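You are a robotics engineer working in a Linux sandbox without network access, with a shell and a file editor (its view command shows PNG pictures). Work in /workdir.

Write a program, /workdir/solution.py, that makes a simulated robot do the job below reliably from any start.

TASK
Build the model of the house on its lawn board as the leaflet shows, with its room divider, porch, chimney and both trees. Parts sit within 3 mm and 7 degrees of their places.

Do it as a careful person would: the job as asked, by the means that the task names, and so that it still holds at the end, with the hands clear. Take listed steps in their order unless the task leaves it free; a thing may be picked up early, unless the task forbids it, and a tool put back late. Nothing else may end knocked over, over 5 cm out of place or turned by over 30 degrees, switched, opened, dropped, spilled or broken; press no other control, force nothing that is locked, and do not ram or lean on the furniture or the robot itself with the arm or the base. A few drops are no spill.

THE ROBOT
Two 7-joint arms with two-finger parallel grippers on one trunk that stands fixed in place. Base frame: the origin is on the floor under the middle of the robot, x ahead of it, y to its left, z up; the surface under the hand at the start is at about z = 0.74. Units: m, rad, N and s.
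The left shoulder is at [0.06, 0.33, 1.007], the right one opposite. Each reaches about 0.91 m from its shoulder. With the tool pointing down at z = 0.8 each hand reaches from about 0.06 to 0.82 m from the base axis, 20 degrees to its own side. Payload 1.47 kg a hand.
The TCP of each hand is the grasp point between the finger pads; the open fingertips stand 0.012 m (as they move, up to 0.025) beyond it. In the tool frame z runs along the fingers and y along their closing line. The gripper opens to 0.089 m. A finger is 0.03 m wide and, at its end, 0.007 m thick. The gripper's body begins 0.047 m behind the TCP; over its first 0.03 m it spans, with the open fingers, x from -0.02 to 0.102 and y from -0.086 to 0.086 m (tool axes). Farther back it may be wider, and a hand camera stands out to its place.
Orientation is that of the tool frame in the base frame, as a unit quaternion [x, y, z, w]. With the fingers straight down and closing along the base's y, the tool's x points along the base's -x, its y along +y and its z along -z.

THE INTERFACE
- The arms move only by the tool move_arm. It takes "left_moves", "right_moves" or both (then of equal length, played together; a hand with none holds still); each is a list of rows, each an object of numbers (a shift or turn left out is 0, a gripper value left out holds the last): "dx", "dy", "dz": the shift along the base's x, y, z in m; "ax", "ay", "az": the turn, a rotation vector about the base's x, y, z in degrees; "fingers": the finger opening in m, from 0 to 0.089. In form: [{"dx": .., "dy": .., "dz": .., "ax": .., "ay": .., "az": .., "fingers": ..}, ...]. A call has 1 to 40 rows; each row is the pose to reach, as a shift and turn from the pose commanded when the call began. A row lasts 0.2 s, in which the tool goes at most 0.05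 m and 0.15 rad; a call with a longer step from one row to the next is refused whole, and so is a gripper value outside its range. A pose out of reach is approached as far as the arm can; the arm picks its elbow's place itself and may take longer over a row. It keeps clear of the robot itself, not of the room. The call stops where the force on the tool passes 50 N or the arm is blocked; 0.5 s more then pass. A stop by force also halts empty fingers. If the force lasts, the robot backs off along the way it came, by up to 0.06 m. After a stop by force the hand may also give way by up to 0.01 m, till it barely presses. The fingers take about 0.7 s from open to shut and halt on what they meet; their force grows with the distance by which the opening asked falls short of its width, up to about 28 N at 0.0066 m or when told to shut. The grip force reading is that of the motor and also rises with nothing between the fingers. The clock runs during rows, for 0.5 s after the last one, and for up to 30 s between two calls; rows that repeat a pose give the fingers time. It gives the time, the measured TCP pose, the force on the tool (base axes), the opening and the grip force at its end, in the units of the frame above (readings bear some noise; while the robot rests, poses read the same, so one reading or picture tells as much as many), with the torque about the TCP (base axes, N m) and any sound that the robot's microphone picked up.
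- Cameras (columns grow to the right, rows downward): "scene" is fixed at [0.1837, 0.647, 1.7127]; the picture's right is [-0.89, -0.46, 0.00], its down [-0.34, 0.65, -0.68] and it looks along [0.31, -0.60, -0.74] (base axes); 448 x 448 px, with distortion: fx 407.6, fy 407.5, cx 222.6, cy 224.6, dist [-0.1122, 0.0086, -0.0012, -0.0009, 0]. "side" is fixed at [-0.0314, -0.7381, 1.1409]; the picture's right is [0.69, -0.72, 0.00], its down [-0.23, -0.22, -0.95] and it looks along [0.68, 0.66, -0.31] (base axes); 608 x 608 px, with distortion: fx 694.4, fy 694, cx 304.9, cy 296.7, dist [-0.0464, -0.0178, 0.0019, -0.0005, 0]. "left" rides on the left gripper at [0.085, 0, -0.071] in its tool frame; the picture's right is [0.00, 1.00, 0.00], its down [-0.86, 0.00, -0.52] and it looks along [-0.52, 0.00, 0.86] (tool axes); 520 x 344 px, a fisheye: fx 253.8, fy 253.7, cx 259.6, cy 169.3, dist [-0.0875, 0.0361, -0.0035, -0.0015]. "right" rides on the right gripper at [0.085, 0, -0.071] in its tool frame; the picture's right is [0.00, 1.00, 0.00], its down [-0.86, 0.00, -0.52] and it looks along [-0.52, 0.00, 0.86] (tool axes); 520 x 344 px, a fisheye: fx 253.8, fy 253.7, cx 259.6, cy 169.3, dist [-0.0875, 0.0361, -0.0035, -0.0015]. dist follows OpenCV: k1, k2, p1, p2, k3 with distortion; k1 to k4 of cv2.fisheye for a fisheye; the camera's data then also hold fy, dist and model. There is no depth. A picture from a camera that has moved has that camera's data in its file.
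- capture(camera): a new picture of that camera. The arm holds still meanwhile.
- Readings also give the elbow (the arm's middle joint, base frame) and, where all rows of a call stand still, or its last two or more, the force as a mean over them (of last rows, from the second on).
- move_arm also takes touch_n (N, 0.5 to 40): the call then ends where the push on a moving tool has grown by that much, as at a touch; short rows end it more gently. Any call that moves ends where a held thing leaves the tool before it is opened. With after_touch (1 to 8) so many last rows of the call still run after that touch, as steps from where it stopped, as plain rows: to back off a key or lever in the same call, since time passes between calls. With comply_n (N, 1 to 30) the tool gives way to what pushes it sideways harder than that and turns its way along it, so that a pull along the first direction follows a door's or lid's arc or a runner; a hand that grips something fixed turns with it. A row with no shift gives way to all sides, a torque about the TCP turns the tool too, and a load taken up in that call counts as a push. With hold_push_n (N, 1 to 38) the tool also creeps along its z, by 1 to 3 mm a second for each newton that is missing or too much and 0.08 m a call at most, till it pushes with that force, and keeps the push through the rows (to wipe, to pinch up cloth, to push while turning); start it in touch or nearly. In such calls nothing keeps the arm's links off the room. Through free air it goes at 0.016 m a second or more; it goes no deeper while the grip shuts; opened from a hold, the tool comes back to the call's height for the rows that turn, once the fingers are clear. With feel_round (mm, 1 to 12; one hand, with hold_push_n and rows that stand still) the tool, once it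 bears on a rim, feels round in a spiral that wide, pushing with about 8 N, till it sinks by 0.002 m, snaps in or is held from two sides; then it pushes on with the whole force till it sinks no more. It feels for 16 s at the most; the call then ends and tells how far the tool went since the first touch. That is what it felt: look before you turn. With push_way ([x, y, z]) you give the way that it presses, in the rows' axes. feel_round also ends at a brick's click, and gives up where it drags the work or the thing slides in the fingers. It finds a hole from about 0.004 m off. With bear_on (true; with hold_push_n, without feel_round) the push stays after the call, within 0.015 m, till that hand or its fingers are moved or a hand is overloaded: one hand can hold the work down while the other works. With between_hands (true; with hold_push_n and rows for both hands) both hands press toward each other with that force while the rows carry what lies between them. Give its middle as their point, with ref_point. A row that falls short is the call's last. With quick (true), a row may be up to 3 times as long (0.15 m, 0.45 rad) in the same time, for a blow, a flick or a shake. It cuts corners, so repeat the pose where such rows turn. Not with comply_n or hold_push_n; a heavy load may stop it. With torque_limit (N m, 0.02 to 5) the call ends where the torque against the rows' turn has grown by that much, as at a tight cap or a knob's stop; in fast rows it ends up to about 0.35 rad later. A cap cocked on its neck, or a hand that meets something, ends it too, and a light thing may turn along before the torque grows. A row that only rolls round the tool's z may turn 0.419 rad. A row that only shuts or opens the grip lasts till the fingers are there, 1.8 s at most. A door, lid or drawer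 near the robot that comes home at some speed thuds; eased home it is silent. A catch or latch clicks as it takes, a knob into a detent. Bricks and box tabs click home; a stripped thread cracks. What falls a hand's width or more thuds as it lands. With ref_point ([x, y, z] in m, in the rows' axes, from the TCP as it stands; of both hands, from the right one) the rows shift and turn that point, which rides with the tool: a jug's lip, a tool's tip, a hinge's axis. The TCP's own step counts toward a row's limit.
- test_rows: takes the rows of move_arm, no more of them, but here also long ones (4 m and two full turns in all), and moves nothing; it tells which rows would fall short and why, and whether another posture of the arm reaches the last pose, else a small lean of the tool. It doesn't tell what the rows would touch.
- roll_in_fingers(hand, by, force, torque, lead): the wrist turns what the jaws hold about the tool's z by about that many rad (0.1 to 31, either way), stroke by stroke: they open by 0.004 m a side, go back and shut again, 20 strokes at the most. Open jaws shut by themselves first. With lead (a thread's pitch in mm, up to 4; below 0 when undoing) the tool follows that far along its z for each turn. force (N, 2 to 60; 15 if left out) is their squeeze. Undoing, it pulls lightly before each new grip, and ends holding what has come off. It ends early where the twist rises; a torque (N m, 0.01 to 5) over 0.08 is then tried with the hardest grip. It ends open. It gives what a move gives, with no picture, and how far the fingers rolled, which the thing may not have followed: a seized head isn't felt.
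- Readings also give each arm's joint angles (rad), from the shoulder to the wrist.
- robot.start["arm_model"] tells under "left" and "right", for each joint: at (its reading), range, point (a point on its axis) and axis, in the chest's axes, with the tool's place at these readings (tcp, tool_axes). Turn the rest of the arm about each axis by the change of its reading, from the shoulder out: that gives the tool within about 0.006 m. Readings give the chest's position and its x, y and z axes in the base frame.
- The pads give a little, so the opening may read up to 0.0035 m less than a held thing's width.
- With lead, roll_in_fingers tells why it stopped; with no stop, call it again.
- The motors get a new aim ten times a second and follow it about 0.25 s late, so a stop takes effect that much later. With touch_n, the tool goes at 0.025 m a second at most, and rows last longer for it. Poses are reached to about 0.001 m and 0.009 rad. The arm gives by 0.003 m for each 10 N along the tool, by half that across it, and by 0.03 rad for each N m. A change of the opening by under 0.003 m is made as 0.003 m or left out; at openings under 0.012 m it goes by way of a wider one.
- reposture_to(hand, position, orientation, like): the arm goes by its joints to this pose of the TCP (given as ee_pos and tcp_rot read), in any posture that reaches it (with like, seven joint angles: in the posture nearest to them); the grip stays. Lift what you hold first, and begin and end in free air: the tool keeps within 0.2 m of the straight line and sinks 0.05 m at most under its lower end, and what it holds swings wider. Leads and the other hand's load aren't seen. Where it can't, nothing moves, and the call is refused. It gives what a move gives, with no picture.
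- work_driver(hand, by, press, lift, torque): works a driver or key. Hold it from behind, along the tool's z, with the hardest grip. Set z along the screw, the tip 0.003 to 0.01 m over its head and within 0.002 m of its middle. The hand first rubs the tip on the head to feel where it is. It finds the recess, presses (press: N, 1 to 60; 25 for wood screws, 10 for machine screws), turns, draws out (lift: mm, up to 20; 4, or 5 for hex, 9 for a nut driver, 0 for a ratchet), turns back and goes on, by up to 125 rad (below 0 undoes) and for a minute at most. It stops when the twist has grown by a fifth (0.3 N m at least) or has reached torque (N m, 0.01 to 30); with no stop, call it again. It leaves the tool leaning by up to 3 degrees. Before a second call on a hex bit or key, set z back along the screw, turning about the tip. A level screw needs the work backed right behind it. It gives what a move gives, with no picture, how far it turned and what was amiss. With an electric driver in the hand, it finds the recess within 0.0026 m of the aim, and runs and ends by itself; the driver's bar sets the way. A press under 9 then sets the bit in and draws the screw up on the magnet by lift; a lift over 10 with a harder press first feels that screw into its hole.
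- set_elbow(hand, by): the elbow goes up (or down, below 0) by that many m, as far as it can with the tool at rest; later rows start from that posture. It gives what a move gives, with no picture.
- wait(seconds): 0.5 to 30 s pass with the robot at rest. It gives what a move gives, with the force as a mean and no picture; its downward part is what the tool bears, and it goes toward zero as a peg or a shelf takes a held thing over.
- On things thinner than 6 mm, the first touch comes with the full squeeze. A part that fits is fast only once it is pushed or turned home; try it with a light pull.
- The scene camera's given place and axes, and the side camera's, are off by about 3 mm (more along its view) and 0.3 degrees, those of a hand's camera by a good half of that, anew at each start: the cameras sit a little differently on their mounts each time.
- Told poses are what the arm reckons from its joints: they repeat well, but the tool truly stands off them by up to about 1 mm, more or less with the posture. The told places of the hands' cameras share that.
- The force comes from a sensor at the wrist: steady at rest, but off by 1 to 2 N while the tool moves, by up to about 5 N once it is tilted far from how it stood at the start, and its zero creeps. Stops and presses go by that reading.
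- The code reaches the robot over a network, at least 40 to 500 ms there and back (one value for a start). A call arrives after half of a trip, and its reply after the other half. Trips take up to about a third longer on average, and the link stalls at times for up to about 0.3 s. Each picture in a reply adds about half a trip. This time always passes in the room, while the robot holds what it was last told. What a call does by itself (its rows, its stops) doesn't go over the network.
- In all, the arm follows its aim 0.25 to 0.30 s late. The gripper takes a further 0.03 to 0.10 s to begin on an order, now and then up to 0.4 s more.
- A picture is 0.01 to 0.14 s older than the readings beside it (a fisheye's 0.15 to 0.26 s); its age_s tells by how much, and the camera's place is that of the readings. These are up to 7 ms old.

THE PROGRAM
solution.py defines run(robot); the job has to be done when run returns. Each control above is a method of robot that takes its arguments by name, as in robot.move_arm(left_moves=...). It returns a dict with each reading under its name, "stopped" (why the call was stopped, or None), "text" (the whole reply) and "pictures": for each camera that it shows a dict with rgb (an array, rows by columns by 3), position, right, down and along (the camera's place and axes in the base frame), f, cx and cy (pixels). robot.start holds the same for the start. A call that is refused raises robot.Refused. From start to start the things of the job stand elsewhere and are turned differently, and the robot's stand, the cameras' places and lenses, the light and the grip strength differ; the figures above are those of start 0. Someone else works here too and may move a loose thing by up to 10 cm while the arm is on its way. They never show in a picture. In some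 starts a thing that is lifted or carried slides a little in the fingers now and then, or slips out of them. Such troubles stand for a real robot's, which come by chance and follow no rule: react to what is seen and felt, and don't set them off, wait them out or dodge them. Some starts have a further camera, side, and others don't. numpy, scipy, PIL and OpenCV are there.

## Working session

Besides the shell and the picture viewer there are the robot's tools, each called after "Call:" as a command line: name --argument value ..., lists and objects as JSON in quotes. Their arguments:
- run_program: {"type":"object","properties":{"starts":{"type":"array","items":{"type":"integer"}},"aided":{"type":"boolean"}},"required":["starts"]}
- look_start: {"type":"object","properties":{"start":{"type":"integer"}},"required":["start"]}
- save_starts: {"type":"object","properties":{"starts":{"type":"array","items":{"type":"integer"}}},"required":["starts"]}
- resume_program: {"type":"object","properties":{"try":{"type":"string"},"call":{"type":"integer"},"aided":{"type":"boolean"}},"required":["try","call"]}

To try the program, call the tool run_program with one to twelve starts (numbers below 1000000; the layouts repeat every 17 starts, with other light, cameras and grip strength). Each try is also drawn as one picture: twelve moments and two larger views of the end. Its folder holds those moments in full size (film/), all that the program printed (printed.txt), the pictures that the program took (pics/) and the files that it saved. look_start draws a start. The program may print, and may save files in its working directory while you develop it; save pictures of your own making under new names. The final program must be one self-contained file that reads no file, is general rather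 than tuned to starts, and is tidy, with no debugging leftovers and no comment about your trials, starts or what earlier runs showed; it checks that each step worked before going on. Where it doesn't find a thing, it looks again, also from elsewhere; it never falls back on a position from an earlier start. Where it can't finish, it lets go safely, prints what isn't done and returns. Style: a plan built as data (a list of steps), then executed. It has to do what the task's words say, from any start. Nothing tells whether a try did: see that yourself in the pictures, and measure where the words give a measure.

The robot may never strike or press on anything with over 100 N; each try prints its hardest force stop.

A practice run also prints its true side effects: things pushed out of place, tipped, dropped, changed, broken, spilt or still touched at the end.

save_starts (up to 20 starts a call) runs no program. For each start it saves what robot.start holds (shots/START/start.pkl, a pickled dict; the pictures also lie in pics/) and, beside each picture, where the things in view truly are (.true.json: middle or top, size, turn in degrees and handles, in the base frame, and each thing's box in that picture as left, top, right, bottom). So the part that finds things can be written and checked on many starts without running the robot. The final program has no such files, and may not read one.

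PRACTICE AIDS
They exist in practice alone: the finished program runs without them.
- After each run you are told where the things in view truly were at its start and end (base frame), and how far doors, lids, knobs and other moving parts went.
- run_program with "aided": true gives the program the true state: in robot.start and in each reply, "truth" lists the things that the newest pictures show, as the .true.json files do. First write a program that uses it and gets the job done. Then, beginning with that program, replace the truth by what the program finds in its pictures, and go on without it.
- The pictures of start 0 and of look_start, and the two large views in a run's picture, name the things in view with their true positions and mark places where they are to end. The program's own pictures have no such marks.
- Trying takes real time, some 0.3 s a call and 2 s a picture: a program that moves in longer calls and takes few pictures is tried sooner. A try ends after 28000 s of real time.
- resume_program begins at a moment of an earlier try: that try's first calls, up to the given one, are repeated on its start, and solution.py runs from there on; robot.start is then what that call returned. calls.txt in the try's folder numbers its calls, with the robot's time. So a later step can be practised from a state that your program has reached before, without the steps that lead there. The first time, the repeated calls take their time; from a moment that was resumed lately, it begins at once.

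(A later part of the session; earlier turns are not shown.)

```bash
cd /workdir; ls; wc -l src/*; cat src/7_job.py
```

```text
data
dev
pics
runs
shots
solution.py
src
start0
view
   200 src/1_geometry.py
   185 src/2_models.py
   358 src/3_vision.py
   168 src/4_arms.py
   229 src/5_scene.py
   395 src/6_planner.py
   601 src/7_job.py
  2136 total


# ---------------------------------------------------------------------------- the job

@dataclass
class Seat:
    """Where a part goes, and how it is brought there."""
    place: np.ndarray           # its pose on the board or stand
    gates: tuple = (12,)        # heights over that, in mm, at which the aim is checked
    aside: tuple = (0, 0)       # how far, in mm, it keeps from its neighbours on the way down


PLAN = [
    ("survey",),
    ("draw_near", "rack", 3.3),
    ("build", "divider", Seat(socket(-35, 25, 90))),
    ("build", "door", Seat(socket(0, -26))),
    ("build", "doorway wall", Seat(socket(0, -26), (72, 48, 12), (0, -2.5))),
    ("draw_near", "board", 3.5),
    ("build", "window wall", Seat(socket(0, 76), (72, 12), (0, 2.5))),
    ("build", "gable", Seat(socket(81, 25, 90), (79, 12), (2.5, 0))),
    ("build", "gable", Seat(socket(-81, 25, 90), (79, 12), (-2.5, 0))),
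    ("push_back", "rack"),
    ("inspect",),
    ("build", "column", Seat(socket(-28, -54))),
    ("build", "column", Seat(socket(28, -54))),
    ("build", "canopy", Seat(socket(0, -54, 90, 48), (23, 11), (0, -2))),
    ("build", "roof", Seat(socket(0, 25, 0, 55.5))),
    ("build", "chimney", Seat(socket(50, 53), (109, 12))),
    ("push_back", "board"),
    ("build", "maple", Seat(socket(122, -55))),
    ("build", "fir", Seat(socket(-122, -55))),
    ("inspect",),
    ("withdraw",),
]
SURVEY = [(0.42, 0.38, 30), (0.62, 0.36, 25), (0.62, 0.10, 0), (0.42, 0.10, 0)]     # x, outward, heading
SECOND_LOOK = [(0.60, 0.50, -40), (0.65, 0.30, -70), (0.62, 0.05, -150), (0.48, 0.15, -100)]
NUDGES = [(0, 0), (0, 0), (1, 0), (-1, 0), (0, 1), (0, -1), (2, 0), (-2, 0)]        # mm, while seeking a slot
ATTEMPTS = 10
LEEWAY = 0.025      # how far from its place the board or the rack may be left


class Job:
    """Carries out the steps of the plan."""

    def __init__(self, robot):
        self.hands = [Hand(robot, side) for side in HANDS]
        self.scene = Scene()
        self.planner = Planner(self.scene, self.hands)
        self.board = self.scene.stands["board"]
        self.built, self.pulls, self.misses = {}, {}, []

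    # ------------------------------------------------------------------ getting about

    def other(self, hand):
        return self.hands[hand is self.hands[0]]

    def fly(self, hand, goal, joints=None):
        """Takes a hand up, and over to a pose at the flying height."""
        rise = self.planner.ascent(hand, hand.frame)[1:]
        if rise:
            hand.move(*rise, step=0.045)
        joints = hand.arm.posture(goal) if joints is None else joints
        hand.reposture(goal, joints)

    def rest(self, hand):
        rotation = about(Z, -70 * hand.outward) @ about(Y, -25) @ DOWN
        goal = pose((0.3, 0.5 * hand.outward, self.scene.table + FLYING_HEIGHT + 0.02), rotation)
        if gap(hand.frame, goal)[0] > 0.01:
            self.fly(hand, goal)

    def watch(self, worker, tool):
        """Brings the other hand to where it sees the worker set a part down; gives the hands that can look."""
        watcher, room = self.other(worker), Envelope(WIDE_OPEN, 0.04, 0.04)
        body = gripper_shade(WIDE_OPEN).cloud
        cloud = np.vstack([self.scene.cloud(), apply(worker.frame, body), apply(tool, body)])
        for goal, _ in self.planner.lookout(watcher, tool[:3, 3] + 0.03 * tool[:3, 2]):
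            if not any(room.hits(each, cloud) for each in trace([watcher.frame, goal], 0.05)) \
                    and watcher.can_follow([goal]):
                watcher.move(goal, step=0.045, fingers=WIDE_OPEN)
                return [worker, watcher]
        return [worker]

    # ------------------------------------------------------------------ looking

    def look(self, hand, with_tint=False):
        view = hand.look()
        view.table, view.grippers = self.scene.table, [thing for each in self.hands for thing in each.outline()]
        view.balance(self.scene.known, (0.25, 0.1, 0.05) if with_tint else (0.06, 0.06), with_tint)
        return view

    def sweep(self, hand, stations, with_tint=False):
        """Pictures of one half of the table."""
        self.rest(self.other(hand))
        views = []
        for x, outward, heading in stations:
            tool = pose((x, outward * hand.outward, self.scene.table + FLYING_HEIGHT + 0.02),
                        about(Z, heading * hand.outward) @ DOWN)
            if not views:
                self.fly(hand, tool)
            hand.move(tool, step=0.045, **({} if self.scene.group(hand.tool)[1:] else {"fingers": WIDE_OPEN}))
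            views.append(self.look(hand, with_tint))
        return views

    def survey(self):
        views = []
        for hand in self.hands:
            views += self.sweep(hand, SURVEY, with_tint=True)
            hand.calibrate(views[-len(SURVEY):])
        for root in self.scene.loose * 2:
            if self.scene.locate(root, views) and root is self.board:
                self.scene.table = self.board.frame[2, 3] - BOARD_HEIGHT * MM
        for root in self.scene.loose:
            self.find(root)
        self.scene.chart(views)

    def find(self, root):
        """Makes sure that it is known where a loose thing is; places where the fingers missed it come last."""
        views = []
        for stations in (SURVEY, SECOND_LOOK):
            if root.local is None:
                views += [view for hand in self.hands for view in self.sweep(hand, stations)]
                for other in self.scene.loose:
                    if other.local is not None:
                        self.scene.locate(other, views)
                self.scene.locate(root, views, self.misses)
        if root.local is None and not self.scene.locate(root, views):
            raise Trouble(f"the {root.name} is nowhere to be seen")

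    def sight(self, hands, part, base, **options):
        """Measures a part, held or standing, and the board or stand under it, in the same pictures."""
        views = [self.look(hand) for hand in hands]
        if base and not self.scene.locate(base, views):
            base.local = None
            raise Trouble(f"the {base.name} is not where it was")
        return self.scene.track(part, base, views, **options)

    # ------------------------------------------------------------------ handling one part

    def take(self, part, plan):
        """Looks at a part from above and from close by, and pinches it."""
        hand, giver, root = plan.hand, self.other(plan.hand), part.base or part
        self.planner.tried.append((part, hand, plan.hold))
        if root is not giver.tool:
            self.rest(giver)
        self.fly(hand, plan.descent[0], plan.joints)
        for path in (None, plan.descent):
            if path:
                hand.move(*path, fingers=plan.pinch.opening)
            view = self.look(hand)
            self.scene.review(view)
            if root is giver.tool:
                self.scene.track(part, None, [self.look(giver), view])
            elif not self.scene.locate(root, [view]):
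                root.local = None
                raise Trouble("it is not where it was")
            if gap(part.frame @ plan.hold, plan.start @ plan.hold)[0] > 0.008 or part.error(plan.start)[1] > 8:
                raise Trouble("it has moved")
        if part.base in self.scene.stands.values():
            self.scene.track(part, root, [view])
        self.pinch(part, plan)
        if root is giver.tool:
            giver.grip(giver.pinch.opening)
            giver.move(backed(giver.frame, 2 * STAND_OFF), step=0.015)
            self.rest(giver)

    def pinch(self, part, plan):
        """Goes in from the stand-off and shuts the fingers on a part."""
        hand, tool = plan.hand, part.frame @ plan.hold
        if not hand.can_follow([tool, *plan.route[::4], plan.route[-1], plan.goal @ plan.hold]):
            raise Trouble("the arm can't follow the path")
        hand.move(backed(tool, STAND_OFF - 0.01))
        if not hand.move(tool, step=0.005, touch=5):
            if gap(hand.frame, tool)[0] > 0.004:
                raise Trouble("the fingers met something")
            hand.shift(1.5 * MM * Z)
        hand.grip(0)
        if hand.width < 0.002 and part.base is not self.other(hand).tool:
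            self.misses.append(part.middle)
            part.base = part.local = None
        if not -0.004 < hand.width - plan.pinch.width < 0.002:
            raise Trouble(f"the fingers closed on {hand.width / MM:.1f} mm")
        error = inverse(hand.frame) @ part.frame @ plan.hold
        hand.pinch, part.base = plan.pinch, hand.tool
        part.local = pose(error[:3, 3] * [1, 0, 1], turn(turn_vector(error[:3, :3]) * Y)) @ inverse(plan.hold)
        part.grasped = part.local

    def holds(self, hand, part):
        return part.base is hand.tool and hand.width > hand.pinch.width - 0.005

    def carry(self, hand, part, goal, route=None):
        """Lifts the held part and takes it over to above a pose."""
        route = route or self.planner.onward(hand, part, goal)
        if not route:
            raise Trouble("it can't be carried there")
        hand.shift(min(0.015, route[0][2, 3] - hand.frame[2, 3]) * Z, step=0.005)
        hand.move(*route, step=0.032)

    def steer(self, hand, part, goal):
        """Brings the held part to a pose near by, as exactly as the arm allows."""
        if np.linalg.norm((goal - part.frame)[:2, 3]) > 0.02:
            raise Trouble("it is no longer over its place")
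        hand.move(goal @ inverse(part.local), step=0.01)
        for _ in range(3):
            error = goal[:3, 3] - part.frame[:3, 3]
            if np.linalg.norm(error[:2]) < 0.35 * MM:
                break
            hand.shift(error)

    def insert(self, hand, part, base, place, seat):
        """Lowers the held part through its gates into its seat, and lets go of it there."""
        def goal(height, aside=(0, 0)):
            return shifted(base.frame @ place, base.frame[:3, :3] @ np.r_[aside, height] * MM)

        def height():
            return (part.frame[2, 3] - goal(0)[2, 3]) / MM

        def levels():
            return goal(0)[2, 3], goal(FOOT)[2, 3]

        hands = self.watch(hand, goal(0) @ inverse(part.local))
        self.sight(hands, part, base)
        for gate in [gate for gate in seat.gates if gate < height() + 20]:
            for nudge in NUDGES:
                self.steer(hand, part, goal(height(), np.add(seat.aside, nudge)))
                if hand.shift((gate - height()) * MM * Z, step=0.005, touch=5):
                    self.sight(hands, part, base, settled=True)
                    break
                self.sight(hands, part, base, levels=levels())
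                hand.shift(0.008 * Z)
            else:
                raise Trouble("something is in its way")
        for nudge in NUDGES:
            self.steer(hand, part, goal(seat.gates[-1], np.multiply(seat.aside, 0.1) + nudge))
            hand.shift(-(height() + 6) * MM * Z, step=1.5 * MM, touch=7)
            if 1.2 < height() < FOOT - 3:
                hand.shift(-(height() + 3) * MM * Z, step=1.5 * MM, touch=12)
            self.sight(hands, part, base, settled=True, levels=levels())
            if height() < 3.5:
                break
            hand.shift((seat.gates[-1] - height() + 2) * MM * Z, step=0.005)
            self.sight(hands, part, base)
        else:
            raise Trouble("it does not go home")
        self.release(hand, part, base)
        part.local = place
        if self.sight(hands, part, base) < 0.3:
            part.base = part.local = None
            raise Trouble("it did not stay in its place")
        if not self.is_seated(part, goal(0)):
            raise Trouble("it does not sit well")

    @staticmethod
    def is_seated(part, goal):
        distance, angle = part.error(goal)
        return distance < 2.5 * MM and angle < 5

    def lay_down(self, hand, part, goal):
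        """Sets the held part on the table."""
        self.sight(self.watch(hand, goal @ inverse(part.local)), part, None)
        hand.move(shifted(goal @ inverse(part.local), 0.012 * Z), step=0.02)
        hand.shift(-0.015 * Z, step=1.5 * MM, touch=4)
        self.release(hand, part, None)
        if not self.scene.locate(part, [self.look(hand)]):
            part.local = None
            raise Trouble(f"the {part.name} did not stay where it was laid")

    def release(self, hand, part, base):
        part.attach(base)
        hand.grip(hand.pinch.opening)
        hand.move(backed(hand.frame, STAND_OFF), step=0.012)

    def free_hands(self):
        """Opens the hands after a mishap; what they still hold is set down on the table."""
        for hand in self.hands:
            for part in self.scene.group(hand.tool)[1:]:
                if not self.holds(hand, part):
                    part.base = part.local = None
            if not self.scene.group(hand.tool)[1:] and hand.width < 0.085 and hand.frame[2, 3] < self.scene.table + 0.3:
                hand.grip(min(hand.width + 0.012, WIDE_OPEN))
                hand.move(backed(hand.frame, 0.03), step=0.012)
        for hand in self.hands:
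            for part in self.scene.group(hand.tool)[1:]:
                self.set_aside(hand, part)

    def set_aside(self, hand, part):
        """Lays the held part on a free spot, or else lowers it where it is until it rests."""
        self.rest(self.other(hand))
        for goal, route in self.planner.restings(hand, part, self.free_spots(part)):
            self.carry(hand, part, goal, route)
            return self.lay_down(hand, part, goal)
        hand.shift((self.scene.table - hand.frame[2, 3]) * Z, step=0.005, touch=4)
        self.release(hand, part, None)
        part.local = None

    def persist(self, what, action, remedy=None):
        """Tries an action a few times; after each mishap the hands are freed and what was lost is looked for."""
        for count in range(ATTEMPTS):
            try:
                if count:
                    self.free_hands()
                    for root in self.scene.loose:
                        self.find(root)
                if count > 2 and remedy:
                    remedy()
                return action()
            except Trouble as trouble:
                print(f"{what}: {trouble}")
        raise Trouble(f"the {what} could not be done")

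    # ------------------------------------------------------------------ making room

    def lane(self, name):
        """Poses that cover where the board or the rack is drawn, and where the fingers push it back."""
        home, pull = self.pulls[name]
        end = pull + 0.03 * unit(pull) * (np.linalg.norm(pull) > LEEWAY)
        return [shifted(home, share * end) for share in (0, 0.5, 1)]

    def free_spots(self, part):
        lanes = [apply(frame, SHAPES[name].cloud) for name in self.pulls for frame in self.lane(name)]
        return self.planner.spots(part, lanes)

    def unblock(self, part, ways, fixed=()):
        """The first of some ways to move a part, or None; parts that hinder it are moved off, unless they are fixed."""
        near = [other for other in self.scene.strays
                if other not in (part, *fixed) and np.linalg.norm(other.middle - part.middle) < 0.15]
        near.sort(key=lambda other: np.linalg.norm(other.middle - part.middle))
        for count in range(len(near) + 1):
            for plan in ways(near[:count]):
                if count == 0:
                    return plan
                hindrance = near[count - 1]
                return self.park(hindrance, (part, *fixed)) and self.unblock(part, ways, (hindrance, *fixed))

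    def park(self, part, fixed=()):
        """Moves a loose part out of the way, if it can: the maple, which stands badly, into the holder."""
        holder = self.scene.stands["holder"]
        for place in TREE_SOCKETS if part.name == "maple" and holder.local is not None else ():
            for plan in self.planner.transfers(part, [part.frame], [holder.frame @ place]):
                self.bring(part, plan, holder, Seat(place))
                return True
        return self.lay_anew(part, fixed=fixed)

    def remove(self, part, fixed=()):
        """Insists on moving a loose part out of the way."""
        if not self.park(part, fixed):
            self.slide(part)
            raise Trouble(f"the {part.name} is still in the way")

    def lay_anew(self, part, onward=None, fixed=()):
        """Lays a loose part on a free spot, if it can; with onward, on one from which that finds a way."""
        plan = self.unblock(part, lambda others: self.planner.detours(part, self.free_spots(part), others, onward), fixed)
        if plan:
            self.take(part, plan)
            self.carry(plan.hand, part, plan.goal, plan.route)
            self.lay_down(plan.hand, part, plan.goal)
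        return bool(plan)

    def slide(self, part):
        """Draws a part that can't be pinched where it lies to a better place, under the shut fingertips."""
        for way, (hand, tool, arrival) in self.planner.slides(part):
            before = part.frame
            self.arrive(hand, arrival, part, 0)
            if hand.move(shifted(tool, -0.006 * Z), step=0.004, touch=3):
                part.local = None
                raise Trouble("the fingertips did not meet it")
            hand.rub(way, 6)
            hand.move(backed(hand.frame, STAND_OFF), fingers=0.03)
            part.frame = self.scene.dropped(part, shifted(part.frame, way))
            hand.shift(0.04 * Z, fingers=WIDE_OPEN)
            if not self.scene.locate(part, [self.look(hand)]):
                part.local = None
            elif gap(part.frame, before)[0] < 0.3 * np.linalg.norm(way):
                self.planner.tried.append((part, unit(way)))
            return

    def arrive(self, hand, arrival, root, opening):
        """Brings the empty hand to the stand-off of a stroke, and checks that the thing to be moved is still there."""
        _, joints, descent = arrival
        self.rest(self.other(hand))
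        self.fly(hand, descent[0], joints)
        hand.move(*descent, fingers=opening)
        before = root.frame
        if not self.scene.locate(root, [self.look(hand)]):
            root.local = None
        if root.local is None or root.error(before)[0] > 0.008:
            raise Trouble(f"the {root.name} is not where it was")

    def hand_over(self, part, plan, goal):
        """Holds a part out to the other hand; gives the way for that to take it on."""
        giver = plan.hand
        self.take(part, plan)
        self.carry(giver, part, plan.goal, plan.route)
        self.sight([giver], part, None)
        for meeting in self.planner.meetings(part, giver):
            meeting = min(meeting @ part.symmetries(), key=lambda each: gap(each, part.frame)[1])
            tool = meeting @ inverse(part.local)
            onward = self.planner.takeover(part, giver, plan.pinch, meeting, inverse(part.local), [goal], margin=0.002)
            if onward and gap(tool, giver.frame)[1] < 70 and giver.can_follow([tool]):
                giver.move(tool, step=0.02)
                return onward
        raise Trouble("the other hand can't take it over")

    def choose(self, part, goal):
        """A way to take a part to a pose, after laying it anew or holding it out to the other hand if need be."""
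        for kind in (self.planner.transfers, self.planner.handovers):
            def ways(starts, ignoring):
                return kind(part, starts, [goal], ignoring)

            plan = self.unblock(part, lambda ignoring: ways([part.frame], ignoring))
            if not plan and part.base is None and self.lay_anew(part, ways):
                plan = next(ways([part.frame], ()), None)
                if not plan:
                    raise Trouble("it did not come to lie as planned")
            if plan:
                return plan if kind == self.planner.transfers else self.hand_over(part, plan, goal)
        if part.base is None:
            self.slide(part)
        raise Trouble("there was no way to take it from where it lay")

    def bring(self, part, plan, base, seat):
        """Takes a part to a seat; if it won't go in, it is put back where it came from."""
        hand, place, (source, origin) = plan.hand, inverse(base.frame) @ plan.goal, (part.base, part.local)
        self.take(part, plan)
        for route in (plan.route, None, None):
            try:
                self.find(base)
                self.carry(hand, part, base.frame @ place, route)
                return self.insert(hand, part, base, place, seat)
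            except Trouble as trouble:
                if not self.holds(hand, part):
                    raise
                print(f"{part.name}: {trouble}")
        if source in self.scene.stands.values():
            self.find(source)
            self.carry(hand, part, source.frame @ origin)
            self.insert(hand, part, source, origin, Seat(origin))
        raise Trouble("it had to be put down")

    # ------------------------------------------------------------------ the steps

    def build(self, name, seat):
        self.place(next(part for part in self.scene.parts if part.name == name and part not in self.built), seat)

    def place(self, part, seat):
        def attempt():
            self.find(self.board)
            self.find(part.base or part)
            goal = self.board.frame @ seat.place
            if self.is_seated(part, goal):
                return part.attach(self.board)
            for other in self.scene.strays:
                if other is not part and np.all(np.abs(apply(inverse(self.board.frame), other.middle)[:2]) < (0.15, 0.1)):
                    self.remove(other, [part])
            self.bring(part, self.choose(part, goal), self.board, seat)

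        def remedy():
            self.find(self.board)
            if self.planner.effort(part, self.board.frame @ seat.place) > 2:
                self.draw_near("board", 2)

        self.planner.tried.clear()
        self.persist(part.name, attempt, remedy)
        self.built[part] = seat

    def needed_pull(self, stand, effort):
        """How far the board or the rack must come for the arms to work on all of it within some effort."""
        if stand is self.board:
            parts = {part.name: part for part in self.scene.parts if part not in self.built}
            poses = [(parts[name], shifted(stand.frame @ seat.place, seat.gates[0] * MM * Z))
                     for _, name, seat in (step for step in PLAN if step[0] == "build") if name in parts]
        else:
            poses = [(part, shifted(part.frame, 0.06 * Z)) for part in self.scene.group(stand)[1:]]
        for pull in np.arange(0, 0.2, 0.02)[:, None] * -stand.frame[:3, 1] * [1, 1, 0]:
            limit = 0.8 * effort if pull.any() else effort
            if all(self.planner.effort(part, shifted(frame, pull)) < limit for part, frame in poses):
                break
        return pull

    def draw_near(self, name, effort):
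        """Draws the board or the rack closer by a wall that stands in it, if it is too far away."""
        stand = self.scene.stands[name]
        walls = [part for part in self.scene.group(stand) if part.name in dict(STOCK["rack"])]

        def attempt():
            self.find(stand)
            pull = self.needed_pull(stand, effort)
            if not pull.any() or not walls:
                return
            wall = min(walls, key=lambda part: part.middle[0])
            home = self.pulls[name][0] if name in self.pulls else stand.frame
            self.pulls[name] = home, stand.frame[:3, 3] - home[:3, 3] + pull
            for part in reversed(self.scene.strays):
                if part.base is None and any(touches(stand.shape, frame, apply(part.frame, part.shape.cloud), 0.012)
                                             for frame in self.lane(name)):
                    self.remove(part)
            self.drag(stand, wall, pull)
            if self.needed_pull(stand, effort).any():
                raise Trouble("it is still too far away")

        if not any(part.name == "roof" for part in self.built):
            self.planner.tried.clear()
            self.persist(f"pull on the {name}", attempt)

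    def drag(self, stand, wall, way):
        """Moves a board or rack by one of its walls, and leaves that wall upright."""
        plan, place = self.choose(wall, shifted(wall.frame, way)), upright(wall.local)
        self.take(wall, plan)
        hand, before = plan.hand, plan.hand.frame
        try:
            hand.shift(way + 0.004 * unit(way), step=0.005, touch=20)
            stand.frame = shifted(stand.frame, (hand.frame - before)[:3, 3] * [1, 1, 0] - 0.003 * unit(way))
            if self.scene.locate(stand, [self.look(hand)]):
                hand.move(stand.frame @ place @ inverse(wall.local), step=0.005, touch=10)
        finally:
            self.release(hand, wall, stand)
            wall.local = place
        self.sight([hand], wall, stand)

    def push_back(self, name):
        """Pushes the board or the rack back to where it was drawn from."""
        stand, (home, _) = self.scene.stands[name], self.pulls.get(name, (None, None))

        def missing():
            self.find(stand)
            return (home - stand.frame)[:3, 3] @ stand.frame[:3, 1]

        def attempt():
            if missing() > LEEWAY:
                self.shove(stand, missing())
            if missing() > LEEWAY:
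                raise Trouble("it is not back yet")

        if home is not None:
            self.persist(f"push on the {name}", attempt)
            del self.pulls[name]

    def shove(self, stand, distance):
        """Pushes a board or rack away, with the open fingertips against its near side."""
        self.find(stand)
        axes, way = stand.frame[:3, :3], stand.frame[:3, 1]
        point = apply(stand.frame, (stand.shape.hull[:, 1].min() - 0.035) * Y) * [1, 1, 0] + (self.scene.table + 0.004) * Z
        stroke = self.planner.stroke(point, (distance + 0.02) * way, axes, WIDE_OPEN, (180, 0),
                                     self.scene.cloud(without=self.scene.group(stand)))
        if not stroke:
            raise Trouble("there is no room for the fingers")
        hand, tool, arrival = stroke
        self.arrive(hand, arrival, stand, WIDE_OPEN)
        if not hand.move(tool, step=0.005, touch=5):
            raise Trouble("the fingers met something")
        hand.shift((distance + 0.019) * way, step=0.005, touch=20)
        stand.frame = shifted(stand.frame, max((hand.frame[:3, 3] - tool[:3, 3]) @ way - 0.019, 0) * way)
        hand.move(shifted(hand.frame, -0.02 * way), shifted(hand.frame, 0.08 * Z - 0.02 * way), step=0.02)
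        if not self.scene.locate(stand, [self.look(hand)]):
            stand.local = None

    def inspect(self):
        """Looks the model over from both sides, and sets again whatever has left its place."""
        def attempt():
            self.find(self.board)
            views = []
            for hand in self.hands:
                self.rest(self.other(hand))
                for goal, joints in itertools.islice(self.planner.lookout(hand, self.board.middle), 1):
                    self.fly(hand, goal, joints)
                    views.append(self.look(hand))
            if not self.scene.locate(self.board, views):
                self.board.local = None
                raise Trouble("the board is not where it was")
            return views

        views = self.persist("look at the model", attempt)
        for part, seat in list(self.built.items()):
            if part.base is self.board and self.scene.track(part, self.board, views, settled=True) < 0.25:
                part.base = part.local = None
            if part.local is None or not self.is_seated(part, self.board.frame @ seat.place):
                print(f"The {part.name} has left its place.")
                self.place(part, seat)

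    def withdraw(self):
        """Lets go of everything, and takes both hands away from the table."""
        for _ in range(3):
            with suppress(Trouble):
                self.free_hands()
                for hand in self.hands:
                    self.rest(hand)
                return


def run(robot):
    job, left = Job(robot), list(PLAN)
    try:
        while left:
            action, *arguments = left[0]
            getattr(job, action)(*arguments)
            left.pop(0)
        print("The house is built.")
    except Exception as trouble:
        print(f"Stopped: {trouble}.")
        print("Not done:", ", ".join(" ".join(step[:2]) for step in left if step[0] != "withdraw"))
        job.withdraw()
```

```bash
cd /workdir; cat src/6_planner.py
```

```text
# ---------------------------------------------------------------------------- planning

FLYING_HEIGHT = 0.26    # over the table, where an arm may change its posture
STAND_OFF = 0.045       # from a grasp, where the hand takes its last look

# Where a pinched point may lie on the pads (aside of their middle, short of their tips; mm), and at what cost.
ON_POINT = {(0, 12): 0, (0, 7): 0.6, (5, 7): 0.8, (5, 4.5): 1.6, (10, 3.5): 2.5}
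ON_RIM = {(0, 12): 0, (0, 7): 0.3, (0, 4): 0.6, (0, 1): 1, (0, -2): 1.6, (0, -5): 2.5}
ON_SHEET = {(0, 7): 0, (0, 3): 0.3, (0, 1.5): 0.8, (7, 1.5): 1.3, (12, 1.5): 2}


@dataclass(eq=False)
class Pinch:
    """A way to hold a part, in its own frame and in millimetres."""
    across: float           # its width between the pads
    points: list            # the middles between the pads
    pads: dict
    sweep: int = 50         # degrees by which the hand may lean either way round the closing line
    closing: tuple = (0, 1, 0)
    side: tuple = (0, 0, 1)     # from where the hand comes

    @property
    def width(self):
        return self.across * MM

    @property
    def opening(self):
        return min(self.width + (0.014 if self.across > 30 else 0.011), WIDE_OPEN)

    @cached_property
    def grasps(self):
        """Poses of the tool in the part's frame, and how much worse each holds it than the best."""
        axes = np.array([np.cross(self.closing, self.side), self.closing, self.side]).T
        pads = {(way * aside, depth): cost for (aside, depth), cost in self.pads.items() for way in (1, -1)}
        holds, costs = [], []
        for point, angle, (aside, depth), flip in itertools.product(
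                self.points, range(-self.sweep, self.sweep + 1, 10), pads, (0, 180)):
            rotation = axes @ about(Y, angle) @ about(Z, flip) @ DOWN
            pad = np.array([aside * MM, 0, finger_reach(self.width) - depth * MM])
            holds.append(pose(np.array(point) * MM - rotation @ pad, rotation))
            costs.append(pads[aside, depth] + (np.hypot(*point[:2]) / 50) ** 2)
        return np.array(holds), np.array(costs)


def by_rim(xs, z, across=8, sweep=50):
    return Pinch(across, [(x, 0, z) for x in xs], ON_RIM, sweep)


def by_height(xs, height, sweep=0, pads=ON_SHEET):
    return Pinch(height, [(x, 0, height / 2) for x in xs], pads, sweep, (0, 0, 1), (0, 1, 0))


def by_eave(side):
    down = unit(np.array([0, side, -PITCH]))
    return Pinch(4.7, [(x, 56 * side, 14.65) for x in (0, -35, 35)], ON_RIM, 30, tuple(np.cross(X, down)), tuple(down))


# The first pinch of a part suits its seat; the others are for picking it up where that one can't.
LONG_WALL = by_rim((0, -28, 28, -56, 56), 65), by_rim((-62, 62), 62, sweep=100)
BY_TRUNK = Pinch(8, [(0, 0, 9)], ON_POINT, 130)
PINCHES = {
    "divider": [by_rim((0, -28, 28), 58), by_rim((-33, 33), 55, sweep=100), by_height((0, -18, 18), 68)],
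    "door": [by_rim((0,), 41, sweep=90), Pinch(24, [(0, 0, 41), (0, 0, 30), (0, 0, 18)], ON_SHEET, 100, (1, 0, 0)),
             by_height((0,), 52, 90)],
    "doorway wall": [*LONG_WALL, by_height((-43, 43), 75)],
    "window wall": [*LONG_WALL, by_height((0, -25, 25, -45, 45), 75)],
    "gable": [Pinch(8, [(0, 0, 95), (-28, 0, 80), (28, 0, 80)], ON_RIM), by_rim((-43, 43), 68, sweep=100),
              Pinch(80, [(0, 0, -8.5)], {(0, 3): 0, (0, 1.5): 0.5}, 0, (1, 0, 0), (0, 1, 0))],
    "column": [Pinch(10, [(0, 0, 44)], ON_POINT, 100), Pinch(10, [(0, 0, 12), (0, 0, 28)], ON_POINT, 130),
               by_height((0,), 64, 0, {(0, 3.5): 0, (7, 3.5): 0.5, (12, 3.5): 1})],
    "canopy": [Pinch(80, [(0, 0, 5)], ON_SHEET), Pinch(46, [(0, y, 5) for y in (0, -20, 20)], ON_SHEET, 100, (1, 0, 0)),
               Pinch(80, [(-11, 0, 5), (11, 0, 5)], ON_SHEET, 100),
               Pinch(10, [(11, y, 5) for y in (0, -28, 28)], ON_RIM, 100, (0, 0, 1), (1, 0, 0))],
    "roof": [by_rim((0, -25, 25, -50, 50), 57, 9.6), by_eave(1), by_eave(-1)],
    "chimney": [Pinch(22, [(0, 0, 133)], ON_POINT, 100),
                Pinch(17.7, [(0, 0, z) for z in (105, 70, 35, 12)], ON_POINT, 130)],
    "maple": [Pinch(38, [(0, 0, 45)], ON_POINT, 100), BY_TRUNK],
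    "fir": [Pinch(34, [(0, 0, 31)], ON_POINT, 100), Pinch(27, [(0, 0, 48)], ON_POINT, 100), BY_TRUNK],
}


def backed(tool, distance):
    return shifted(tool, -distance * tool[:3, 2])


class Envelope:
    """The room that the gripper needs at some opening, and to shut from there to some width."""

    def __init__(self, opening, fingers=1.5 * MM, body=4 * MM, width=None):
        self.boxes = gripper_boxes(opening)
        self.boxes += np.where(np.arange(len(self.boxes)) < 4, fingers, body)[:, None, None] * [[-1], [1]]
        self.boxes[:2, 1, 2] = finger_reach(width) + 0.5 * MM if width else self.boxes[:2, 1, 2]
        corners = np.vstack([list(itertools.product(*box.T)) for box in self.boxes])
        self.corners = corners[ConvexHull(corners).vertices]

    @property
    def cloud(self):
        return np.vstack([np.mgrid[tuple(slice(a, b, 1j * (2 + (b - a) // 0.012)) for a, b in box.T)].reshape(3, -1).T
                          for box in self.boxes])

    def extent(self, tools, axis):
        """The corners' coordinates along an axis of the base."""
        return tools[..., axis, :3] @ self.corners.T + tools[..., axis, 3:]

    def hits(self, tool, cloud):
        points = within(self.corners, tool, cloud, 0)
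        return any(np.all((points > low) & (points < high), axis=1).any() for low, high in self.boxes)


def within(corners, frame, cloud, margin):
    """Those points of a cloud that lie in the box round some corners, in the frame of these corners."""
    outer = apply(frame, corners)
    for axis in (2, 1, 0):
        values = cloud[:, axis]
        cloud = cloud[(values > outer[:, axis].min() - 2 * abs(margin)) & (values < outer[:, axis].max() + 2 * abs(margin))]
    points = apply(inverse(frame), cloud)
    return points[np.all((points > corners.min(axis=0) - margin) & (points < corners.max(axis=0) + margin), axis=1)]


def touches(shape, frame, cloud, margin):
    points = within(shape.hull, frame, cloud, margin)
    return bool(len(points)) and shape.depth(points).min() < margin


@dataclass
class Transfer:
    """A way for one hand to move a part."""
    hand: Hand
    pinch: Pinch
    start: np.ndarray       # the part's pose before
    goal: np.ndarray        # and after
    hold: np.ndarray        # the tool's pose in the part's frame
    joints: np.ndarray      # the posture in which the hand arrives over the part
    descent: list           # the tool's poses from there to its stand-off
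    route: list             # and from over the start to over the goal


class Planner:
    """Chooses hands, grasps and paths that keep clear of what is in the scene."""

    def __init__(self, scene, hands):
        self.scene, self.hands, self.tried = scene, hands, []

    def ascent(self, hand, tool):
        """Poses from this one up to the flying height, drawing in as far as the arm needs to."""
        path, top = [tool], self.scene.table + FLYING_HEIGHT
        limit = max(0.96, hand.arm.stretch(tool))
        while path[-1][2, 3] < top - MM:
            tool = shifted(tool, Z * min(0.04, top - tool[2, 3]))
            while hand.arm.stretch(tool) > limit:
                tool = shifted(tool, 0.005 * unit((hand.arm.shoulder - tool[:3, 3]) * [1, 1, 0]))
            path.append(tool)
        return path

    def strain(self, tools, envelope, farthest):
        """How awkward poses of the tool are for each hand; infinite where they can't be had."""
        tilt = np.degrees(np.arccos(np.clip(-tools[..., 2, 2], -1, 1)))
        heights = envelope.extent(tools, 2) - self.scene.table
        room = np.all((heights > 0) & (envelope.extent(tools, 0) < farthest + 0.15 * heights), axis=-1)
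        costs = []
        for hand in self.hands:
            stretch = hand.arm.stretch(tools)
            cost = (tilt / 35) ** 2 + (np.maximum(stretch - 0.9, 0) / 0.05) ** 2 + 0.5 * stretch \
                + np.maximum(np.abs(hand.arm.roll(tools)) - 2.3, 0) * 2
            costs.append(np.where(room & (stretch < 0.985), cost, np.inf))
        return np.array(costs)

    def options(self, part, pinch, frames):
        """The part's poses that look like these, the tool's poses for each grasp of them, and their strain."""
        alike = (np.asarray(frames)[:, None] @ part.symmetries()).reshape(-1, 4, 4)
        tools = alike @ pinch.grasps[0][:, None]
        board = self.scene.stands["board"]
        farthest = np.maximum((alike[:, 0, :3] @ part.shape.hull.T + alike[:, 0, 3:]).max(axis=1, keepdims=True),
                              apply(board.frame, board.shape.hull)[:, 0].max()) + 0.055
        return alike, tools, self.strain(tools, Envelope(pinch.opening, 0.5 * MM, width=pinch.width), farthest)

    def effort(self, part, frame):
        """The least strain with which a part can be held at some pose."""
        pinch = PINCHES[part.name][0]
        return np.min(self.options(part, pinch, [frame])[2].min(axis=(0, 2)) + pinch.grasps[1])

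    def is_covered(self, part, ignoring=()):
        """Whether something loose lies on a part."""
        return any(touches(part.shape, shifted(part.frame, Z * lift * MM), apply(other.frame, other.shape.cloud), -MM)
                   for other in self.scene.strays if other not in (part, *ignoring) for lift in (8, 16, 24, 32))

    def transfers(self, part, starts, goals, ignoring=(), hands=None, besides=()):
        """Ways to move a part from one of some poses to one of some others, the easiest first."""
        if not len(starts) or not len(goals) or np.array_equal(starts[0], part.frame) and self.is_covered(part, ignoring):
            return
        cloud = self.scene.cloud(without=(part, *ignoring))
        for pinch in PINCHES[part.name]:
            yield from self.transfers_by(pinch, hands or self.hands, part, starts, goals, np.vstack([cloud, *besides]), cloud)

    def transfers_by(self, pinch, hands, part, starts, goals, *clouds):
        holds, penalties = pinch.grasps
        penalties = np.array([penalties + sum(0.5 * (np.abs(holds - hold)[:, 2].max(axis=1) < 0.003)
                                              for *whose, hold in self.tried if whose == [part, hand])
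                              + (0 if hand in hands else np.inf) for hand in self.hands])
        shut, spread = Envelope(pinch.width + 1.5 * MM, 0, 2 * MM), Envelope(pinch.opening, width=pinch.width)
        frames, tools, costs = zip(*(self.options(part, pinch, each) for each in (starts, goals)))
        totals = costs[0].min(axis=2) + costs[1].min(axis=2) + penalties

        @lru_cache(maxsize=None)
        def is_free(end, grasp, index):
            tool = tools[end][grasp, index]
            return not any(spread.hits(each, clouds[end]) for each in (
                tool, backed(tool, STAND_OFF / 2), backed(tool, STAND_OFF), shifted(tool, 0.02 * Z), shifted(tool, 0.05 * Z)))

        routes = 0
        while totals.min() < np.inf and routes < 25:
            side, grasp = np.unravel_index(totals.argmin(), totals.shape)
            hand, (first, second) = self.hands[side], (cost[side, grasp] for cost in costs)
            rolls = [hand.arm.roll(each[grasp]) for each in tools]
            pairs = first[:, None] + second + 0.15 * np.abs(rolls[0][:, None] - rolls[1])
            i, j = np.unravel_index(pairs.argmin(), pairs.shape)
            pick, place = tools[0][grasp, i], tools[1][grasp, j]
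            if shut.hits(holds[grasp], part.shape.cloud):
                first[:] = np.inf
            elif not is_free(0, grasp, i):
                first[i] = np.inf
            elif not is_free(1, grasp, j) or hand.arm.posture(place) is None:
                second[j] = np.inf
            elif not (arrival := self.arrival(hand, pick, spread, clouds[0])):
                first[i] = np.inf
            else:
                second[j], routes = np.inf, routes + 1
                route = self.route(hand, part.shape, holds[grasp], pick, place, arrival[0], pinch.opening, clouds[1])
                if route:
                    start = frames[0][i - i % len(part.symmetries())]
                    hold = inverse(start) @ pick
                    yield Transfer(hand, pinch, start, place @ inverse(hold), hold, *arrival[1:], route)
            totals[side, grasp] = first.min() + second.min() + penalties[side, grasp]

    def can_lift(self, part, frame, ignoring=()):
        return any(self.transfers(part, [frame], [shifted(frame, 0.2 * Z - 0.1 * X)], ignoring))

    def detours(self, part, spots, ignoring=(), onward=None):
        """Ways to lay a part on one of some spots; with onward, on one from which that finds a way."""
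        for first in range(0, len(spots) * self.can_lift(part, part.frame, ignoring), 12):
            goals = spots[first:first + 12]
            if onward:
                goals = [plan.start for plan in itertools.islice(onward(goals, ignoring), 3)]
            yield from self.transfers(part, [part.frame], goals, ignoring)

    def meetings(self, part, giver):
        """Poses in which one hand may hold a part out to the other."""
        point = max(0.48, self.scene.area[0, 0] + 0.07), 0, self.scene.table + 0.21
        flips = (0,) if len(part.symmetries()) > 1 else (0, 180)
        for heading, tilt, flip in itertools.product((0, 25, -25), (45, 62), flips):
            meeting = pose(rotation=about(Z, heading) @ about(X, tilt * giver.outward) @ about(Z, flip))
            yield shifted(meeting, point - apply(meeting, part.shape.middle))

    def takeover(self, part, giver, pinch, meeting, hold, goals, ignoring=(), margin=0.005):
        """A way for the other hand to take a part that is held out on to one of some poses, or None."""
        body = Envelope(pinch.opening, margin, 2 * margin).cloud
        takers = [hand for hand in self.hands if hand is not giver]
        return next(self.transfers(part, [meeting], goals, ignoring, takers, [apply(meeting @ hold, body)]), None)

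    def handovers(self, part, starts, goals, ignoring=()):
        """Ways for one hand to hold a part out so that the other can take it on to one of some poses."""
        if part.shape.radius > 0.05 and any(self.can_lift(part, start, ignoring) for start in starts[:3]):
            for giver, meeting in itertools.chain(*zip(*([(hand, each) for each in self.meetings(part, hand)]
                                                         for hand in self.hands))):
                for plan in itertools.islice(self.transfers(part, starts, [meeting], ignoring, [giver]), 4):
                    if self.takeover(part, giver, plan.pinch, plan.goal, plan.hold, goals, ignoring):
                        yield plan

    def stroke(self, point, way, axes, opening, headings, cloud):
        """A hand, its pose with the fingertips at a point, and its arrival there, for a push along a way; or None."""
        envelope = Envelope(opening)
        for lean, heading, hand in itertools.product((0, 15, 30), headings, self.hands[::1 if point[1] > 0 else -1]):
            tool = pose(rotation=axes @ about(Z, 90) @ about(Y, -lean) @ about(Z, heading) @ DOWN)
            corners = apply(tool, envelope.corners)
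            tool = shifted(tool, point - corners[corners[:, 2] < corners[:, 2].min() + MM].mean(axis=0))
            path = [tool, *trace([tool, shifted(tool, way)], 0.01)]
            if hand.arm.stretch(np.array(path)).max() < 0.98 and not any(envelope.hits(each, cloud) for each in path):
                arrival = self.arrival(hand, tool, envelope, self.scene.cloud())
                if arrival and hand.arm.follow(path, arrival[0]) is not None:
                    return hand, tool, arrival

    def slides(self, part):
        """Ways, and strokes for them, to draw a part under the shut fingertips towards where it can be pinched."""
        cloud, axes = self.scene.cloud(without=[part]), self.scene.stands["board"].frame[:3, :3]
        low, high = np.sort([*self.scene.area, part.middle[:2]], axis=0)[::2]
        frames = [thing.frame[:3, :3] for thing in self.scene.around(part) if thing.name in self.scene.stands]
        ways = [frame @ about(Z, degrees) @ X for frame in frames or [axes] for degrees in range(0, 360, 45)]
        top = apply(part.frame, part.shape.facing(part.frame[2, :3]))
        offsets = np.linalg.norm((top - apply(part.frame, part.shape.centre))[:, :2], axis=1)
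        point = top[np.argmin(offsets - 0.1 * top[:, 2])]

        def legs(start, lengths):
            for length, way in itertools.product(lengths, ways):
                end = apply(start, part.shape.middle) + length * way
                if np.all((low - MM < end[:2]) & (end[:2] < high + MM)) \
                        and not any(touches(part.shape, shifted(start, share * way + 3 * MM * Z), cloud, -2.5 * MM)
                                    for share in np.arange(0.01, length + MM, 0.01)):
                    yield length * way, self.scene.dropped(part, shifted(start, (length - 0.015) * way))

        firsts = [(way, end) for way, end in legs(part.frame, (0.03, 0.05, 0.08, 0.12, 0.16))
                  if not any(whose == [part] and unit(way) @ old > 0.9 for *whose, old in self.tried)]
        for twice, (way, end) in itertools.product((False, True), firsts):
            if any(self.can_lift(part, last) for _, last in (legs(end, [0.04]) if twice else [(way, end)])):
                for aside in (0 * X, X, -X, Y, -Y):
                    if stroke := self.stroke(point + 0.005 * axes @ aside, way, axes, 0, (180, 90, -90, 0), cloud):
                        yield way, stroke

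    def arrival(self, hand, pick, envelope, cloud):
        """The posture at a grasp, that at the flying height over it, and the way down to the stand-off."""
        path = self.ascent(hand, backed(pick, STAND_OFF))
        if len(path) < 3:
            path.append(backed(path[-1], 0.08))
        low = hand.arm.posture(pick)
        high = None if low is None else hand.arm.follow(path, low)
        if high is not None and not any(envelope.hits(tool, cloud) for tool in path):
            return low, high, path[::-1]

    def route(self, hand, shape, hold, pick, place, joints, opening, cloud):
        """The lowest free way over from one grasp pose to another that the arm can follow, or None."""
        if np.all(np.less(gap(pick, place), (0.015, 12))):
            return [shifted(pick, 0.012 * Z), shifted(place, 0.014 * Z)]
        change = Rotation.from_matrix(place[:3, :3] @ pick[:3, :3].T)
        spin = (2 * np.arctan2(*change.as_quat()[2:]) + np.pi) % (2 * np.pi) - np.pi
        lean = turn_vector(turn(-spin * Z) @ change.as_matrix())
        envelope, inward = Envelope(opening, 0.01, 0.01), unit((hand.arm.shoulder - pick[:3, 3]) * [1, 1, 0])
        for spin, bow in itertools.product((spin, spin - 2 * np.pi * np.sign(spin)), (0, 0.08)):
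            count = 2 + int(max(gap(pick, place)[0] / 0.03, (abs(spin) + np.linalg.norm(lean)) / 0.13))
            path = np.array([pose(between(pick, place, share)[:3, 3] + bow * np.sin(np.pi * share) * inward,
                                  turn(share * spin * Z) @ turn(share * lean) @ pick[:3, :3])
                             for share in np.linspace(0, 1, count)])
            path[:, 2, 3] += 0.03
            if hand.arm.stretch(path).max() > 0.99 or hand.arm.follow(path, joints) is None:
                continue
            for tool in path:
                while envelope.hits(tool, cloud) or touches(shape, tool @ inverse(hold), cloud, 0.015) \
                        or min(envelope.extent(tool, 2).min(), apply(tool @ inverse(hold), shape.hull)[:, 2].min()) \
                        < self.scene.table + 0.015:
                    tool[2, 3] += 0.01
            steps = np.abs(np.arange(count)[:, None] - np.arange(count))
            path[:, 2, 3] = np.max(path[:, 2, 3] - 0.012 * np.maximum(steps - 1, 0), axis=1)
            if hand.arm.stretch(path).max() < 0.99 and hand.arm.follow([*path, place], joints) is not None:
                return list(path)

    def onward(self, hand, part, goal):
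        """The way for a part that is in the hand already."""
        hold = inverse(part.local)
        return self.route(hand, part.shape, hold, hand.frame, goal @ hold, hand.joints, hand.width,
                          self.scene.cloud(without=[part]))

    def restings(self, hand, part, spots):
        """Poses on some spots, and ways there, in which a hand can let go of the part that it holds."""
        goals = (np.array(spots).reshape(-1, 1, 4, 4) @ part.symmetries()).reshape(-1, 4, 4)
        envelope, cloud = Envelope(hand.pinch.opening, 0.5 * MM), self.scene.cloud(without=[part])
        costs = self.strain(goals @ inverse(part.local), envelope, 1)[self.hands.index(hand)]
        for k in np.argsort(costs)[:40]:
            if costs[k] < np.inf and not envelope.hits(goals[k] @ inverse(part.local), cloud):
                if route := self.onward(hand, part, goals[k]):
                    yield goals[k], route

    def spots(self, part, reserved):
        """Free places on the table for a part: first as it lies now, but turned anyhow, and the roomiest first."""
        cell, (low, high) = 0.005, self.scene.area
        taken = np.vstack([self.scene.cloud(without=[part]), *reserved])[:, :2]
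        free = np.ones(((high - low) / cell + 1).astype(int), np.uint8)
        cells = ((taken - low) / cell).astype(int)
        free[tuple(cells[np.all((cells >= 0) & (cells < free.shape), axis=1)].T)] = 0
        room = cv2.distanceTransform(free, cv2.DIST_L2, 3) * cell
        grid = np.mgrid[low[0]:high[0]:0.02, low[1]:high[1]:0.02].reshape(2, -1).T
        ups, spots = part.symmetries()[:, :3, :3] @ part.frame[2, :3], []
        for attitude in sorted(part.attitudes(), key=lambda rotation: -np.max(ups @ rotation[2])):
            found = []
            for degrees in range(0, 360, 30):
                frame = part.resting(about(Z, degrees) @ attitude, self.scene.table)
                outline = apply(frame, part.shape.cloud[::len(part.shape.cloud) // 80])[:, :2]
                places = grid[np.all((grid + outline.min(axis=0) > low) & (grid + outline.max(axis=0) < high), axis=1)]
                cells = ((places[:, None] + outline - low) / cell).astype(int)
                clear = np.minimum(room[cells[..., 0], cells[..., 1]].min(axis=1), 0.05)
                worth = np.minimum(clear, places[:, 0] + outline[:, 0].min() - low[0] + 0.02) \
                    - 0.05 * np.linalg.norm(places - part.middle[:2], axis=1)
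                found += [(worth[k], shifted(frame, np.r_[places[k], 0]))
                          for k in np.argsort(-worth)[:90:6] if clear[k] > 0.02]
            spots += [frame for _, frame in sorted(found, key=lambda pair: -pair[0])[:96]]
        return spots

    def lookout(self, hand, point):
        """A pose of the tool from which its camera watches a point from the side, and the posture there."""
        for degrees, distance in itertools.product((70, 50, 90), (0.23, 0.27)):
            rotation = about(Z, -hand.outward * degrees)
            tool = pose(np.r_[point[:2], self.scene.table + 0.235] - distance * rotation[:, 0],
                        rotation @ about(Y, -25) @ DOWN)
            joints = hand.arm.posture(tool)
            if joints is not None:
                yield tool, joints
```

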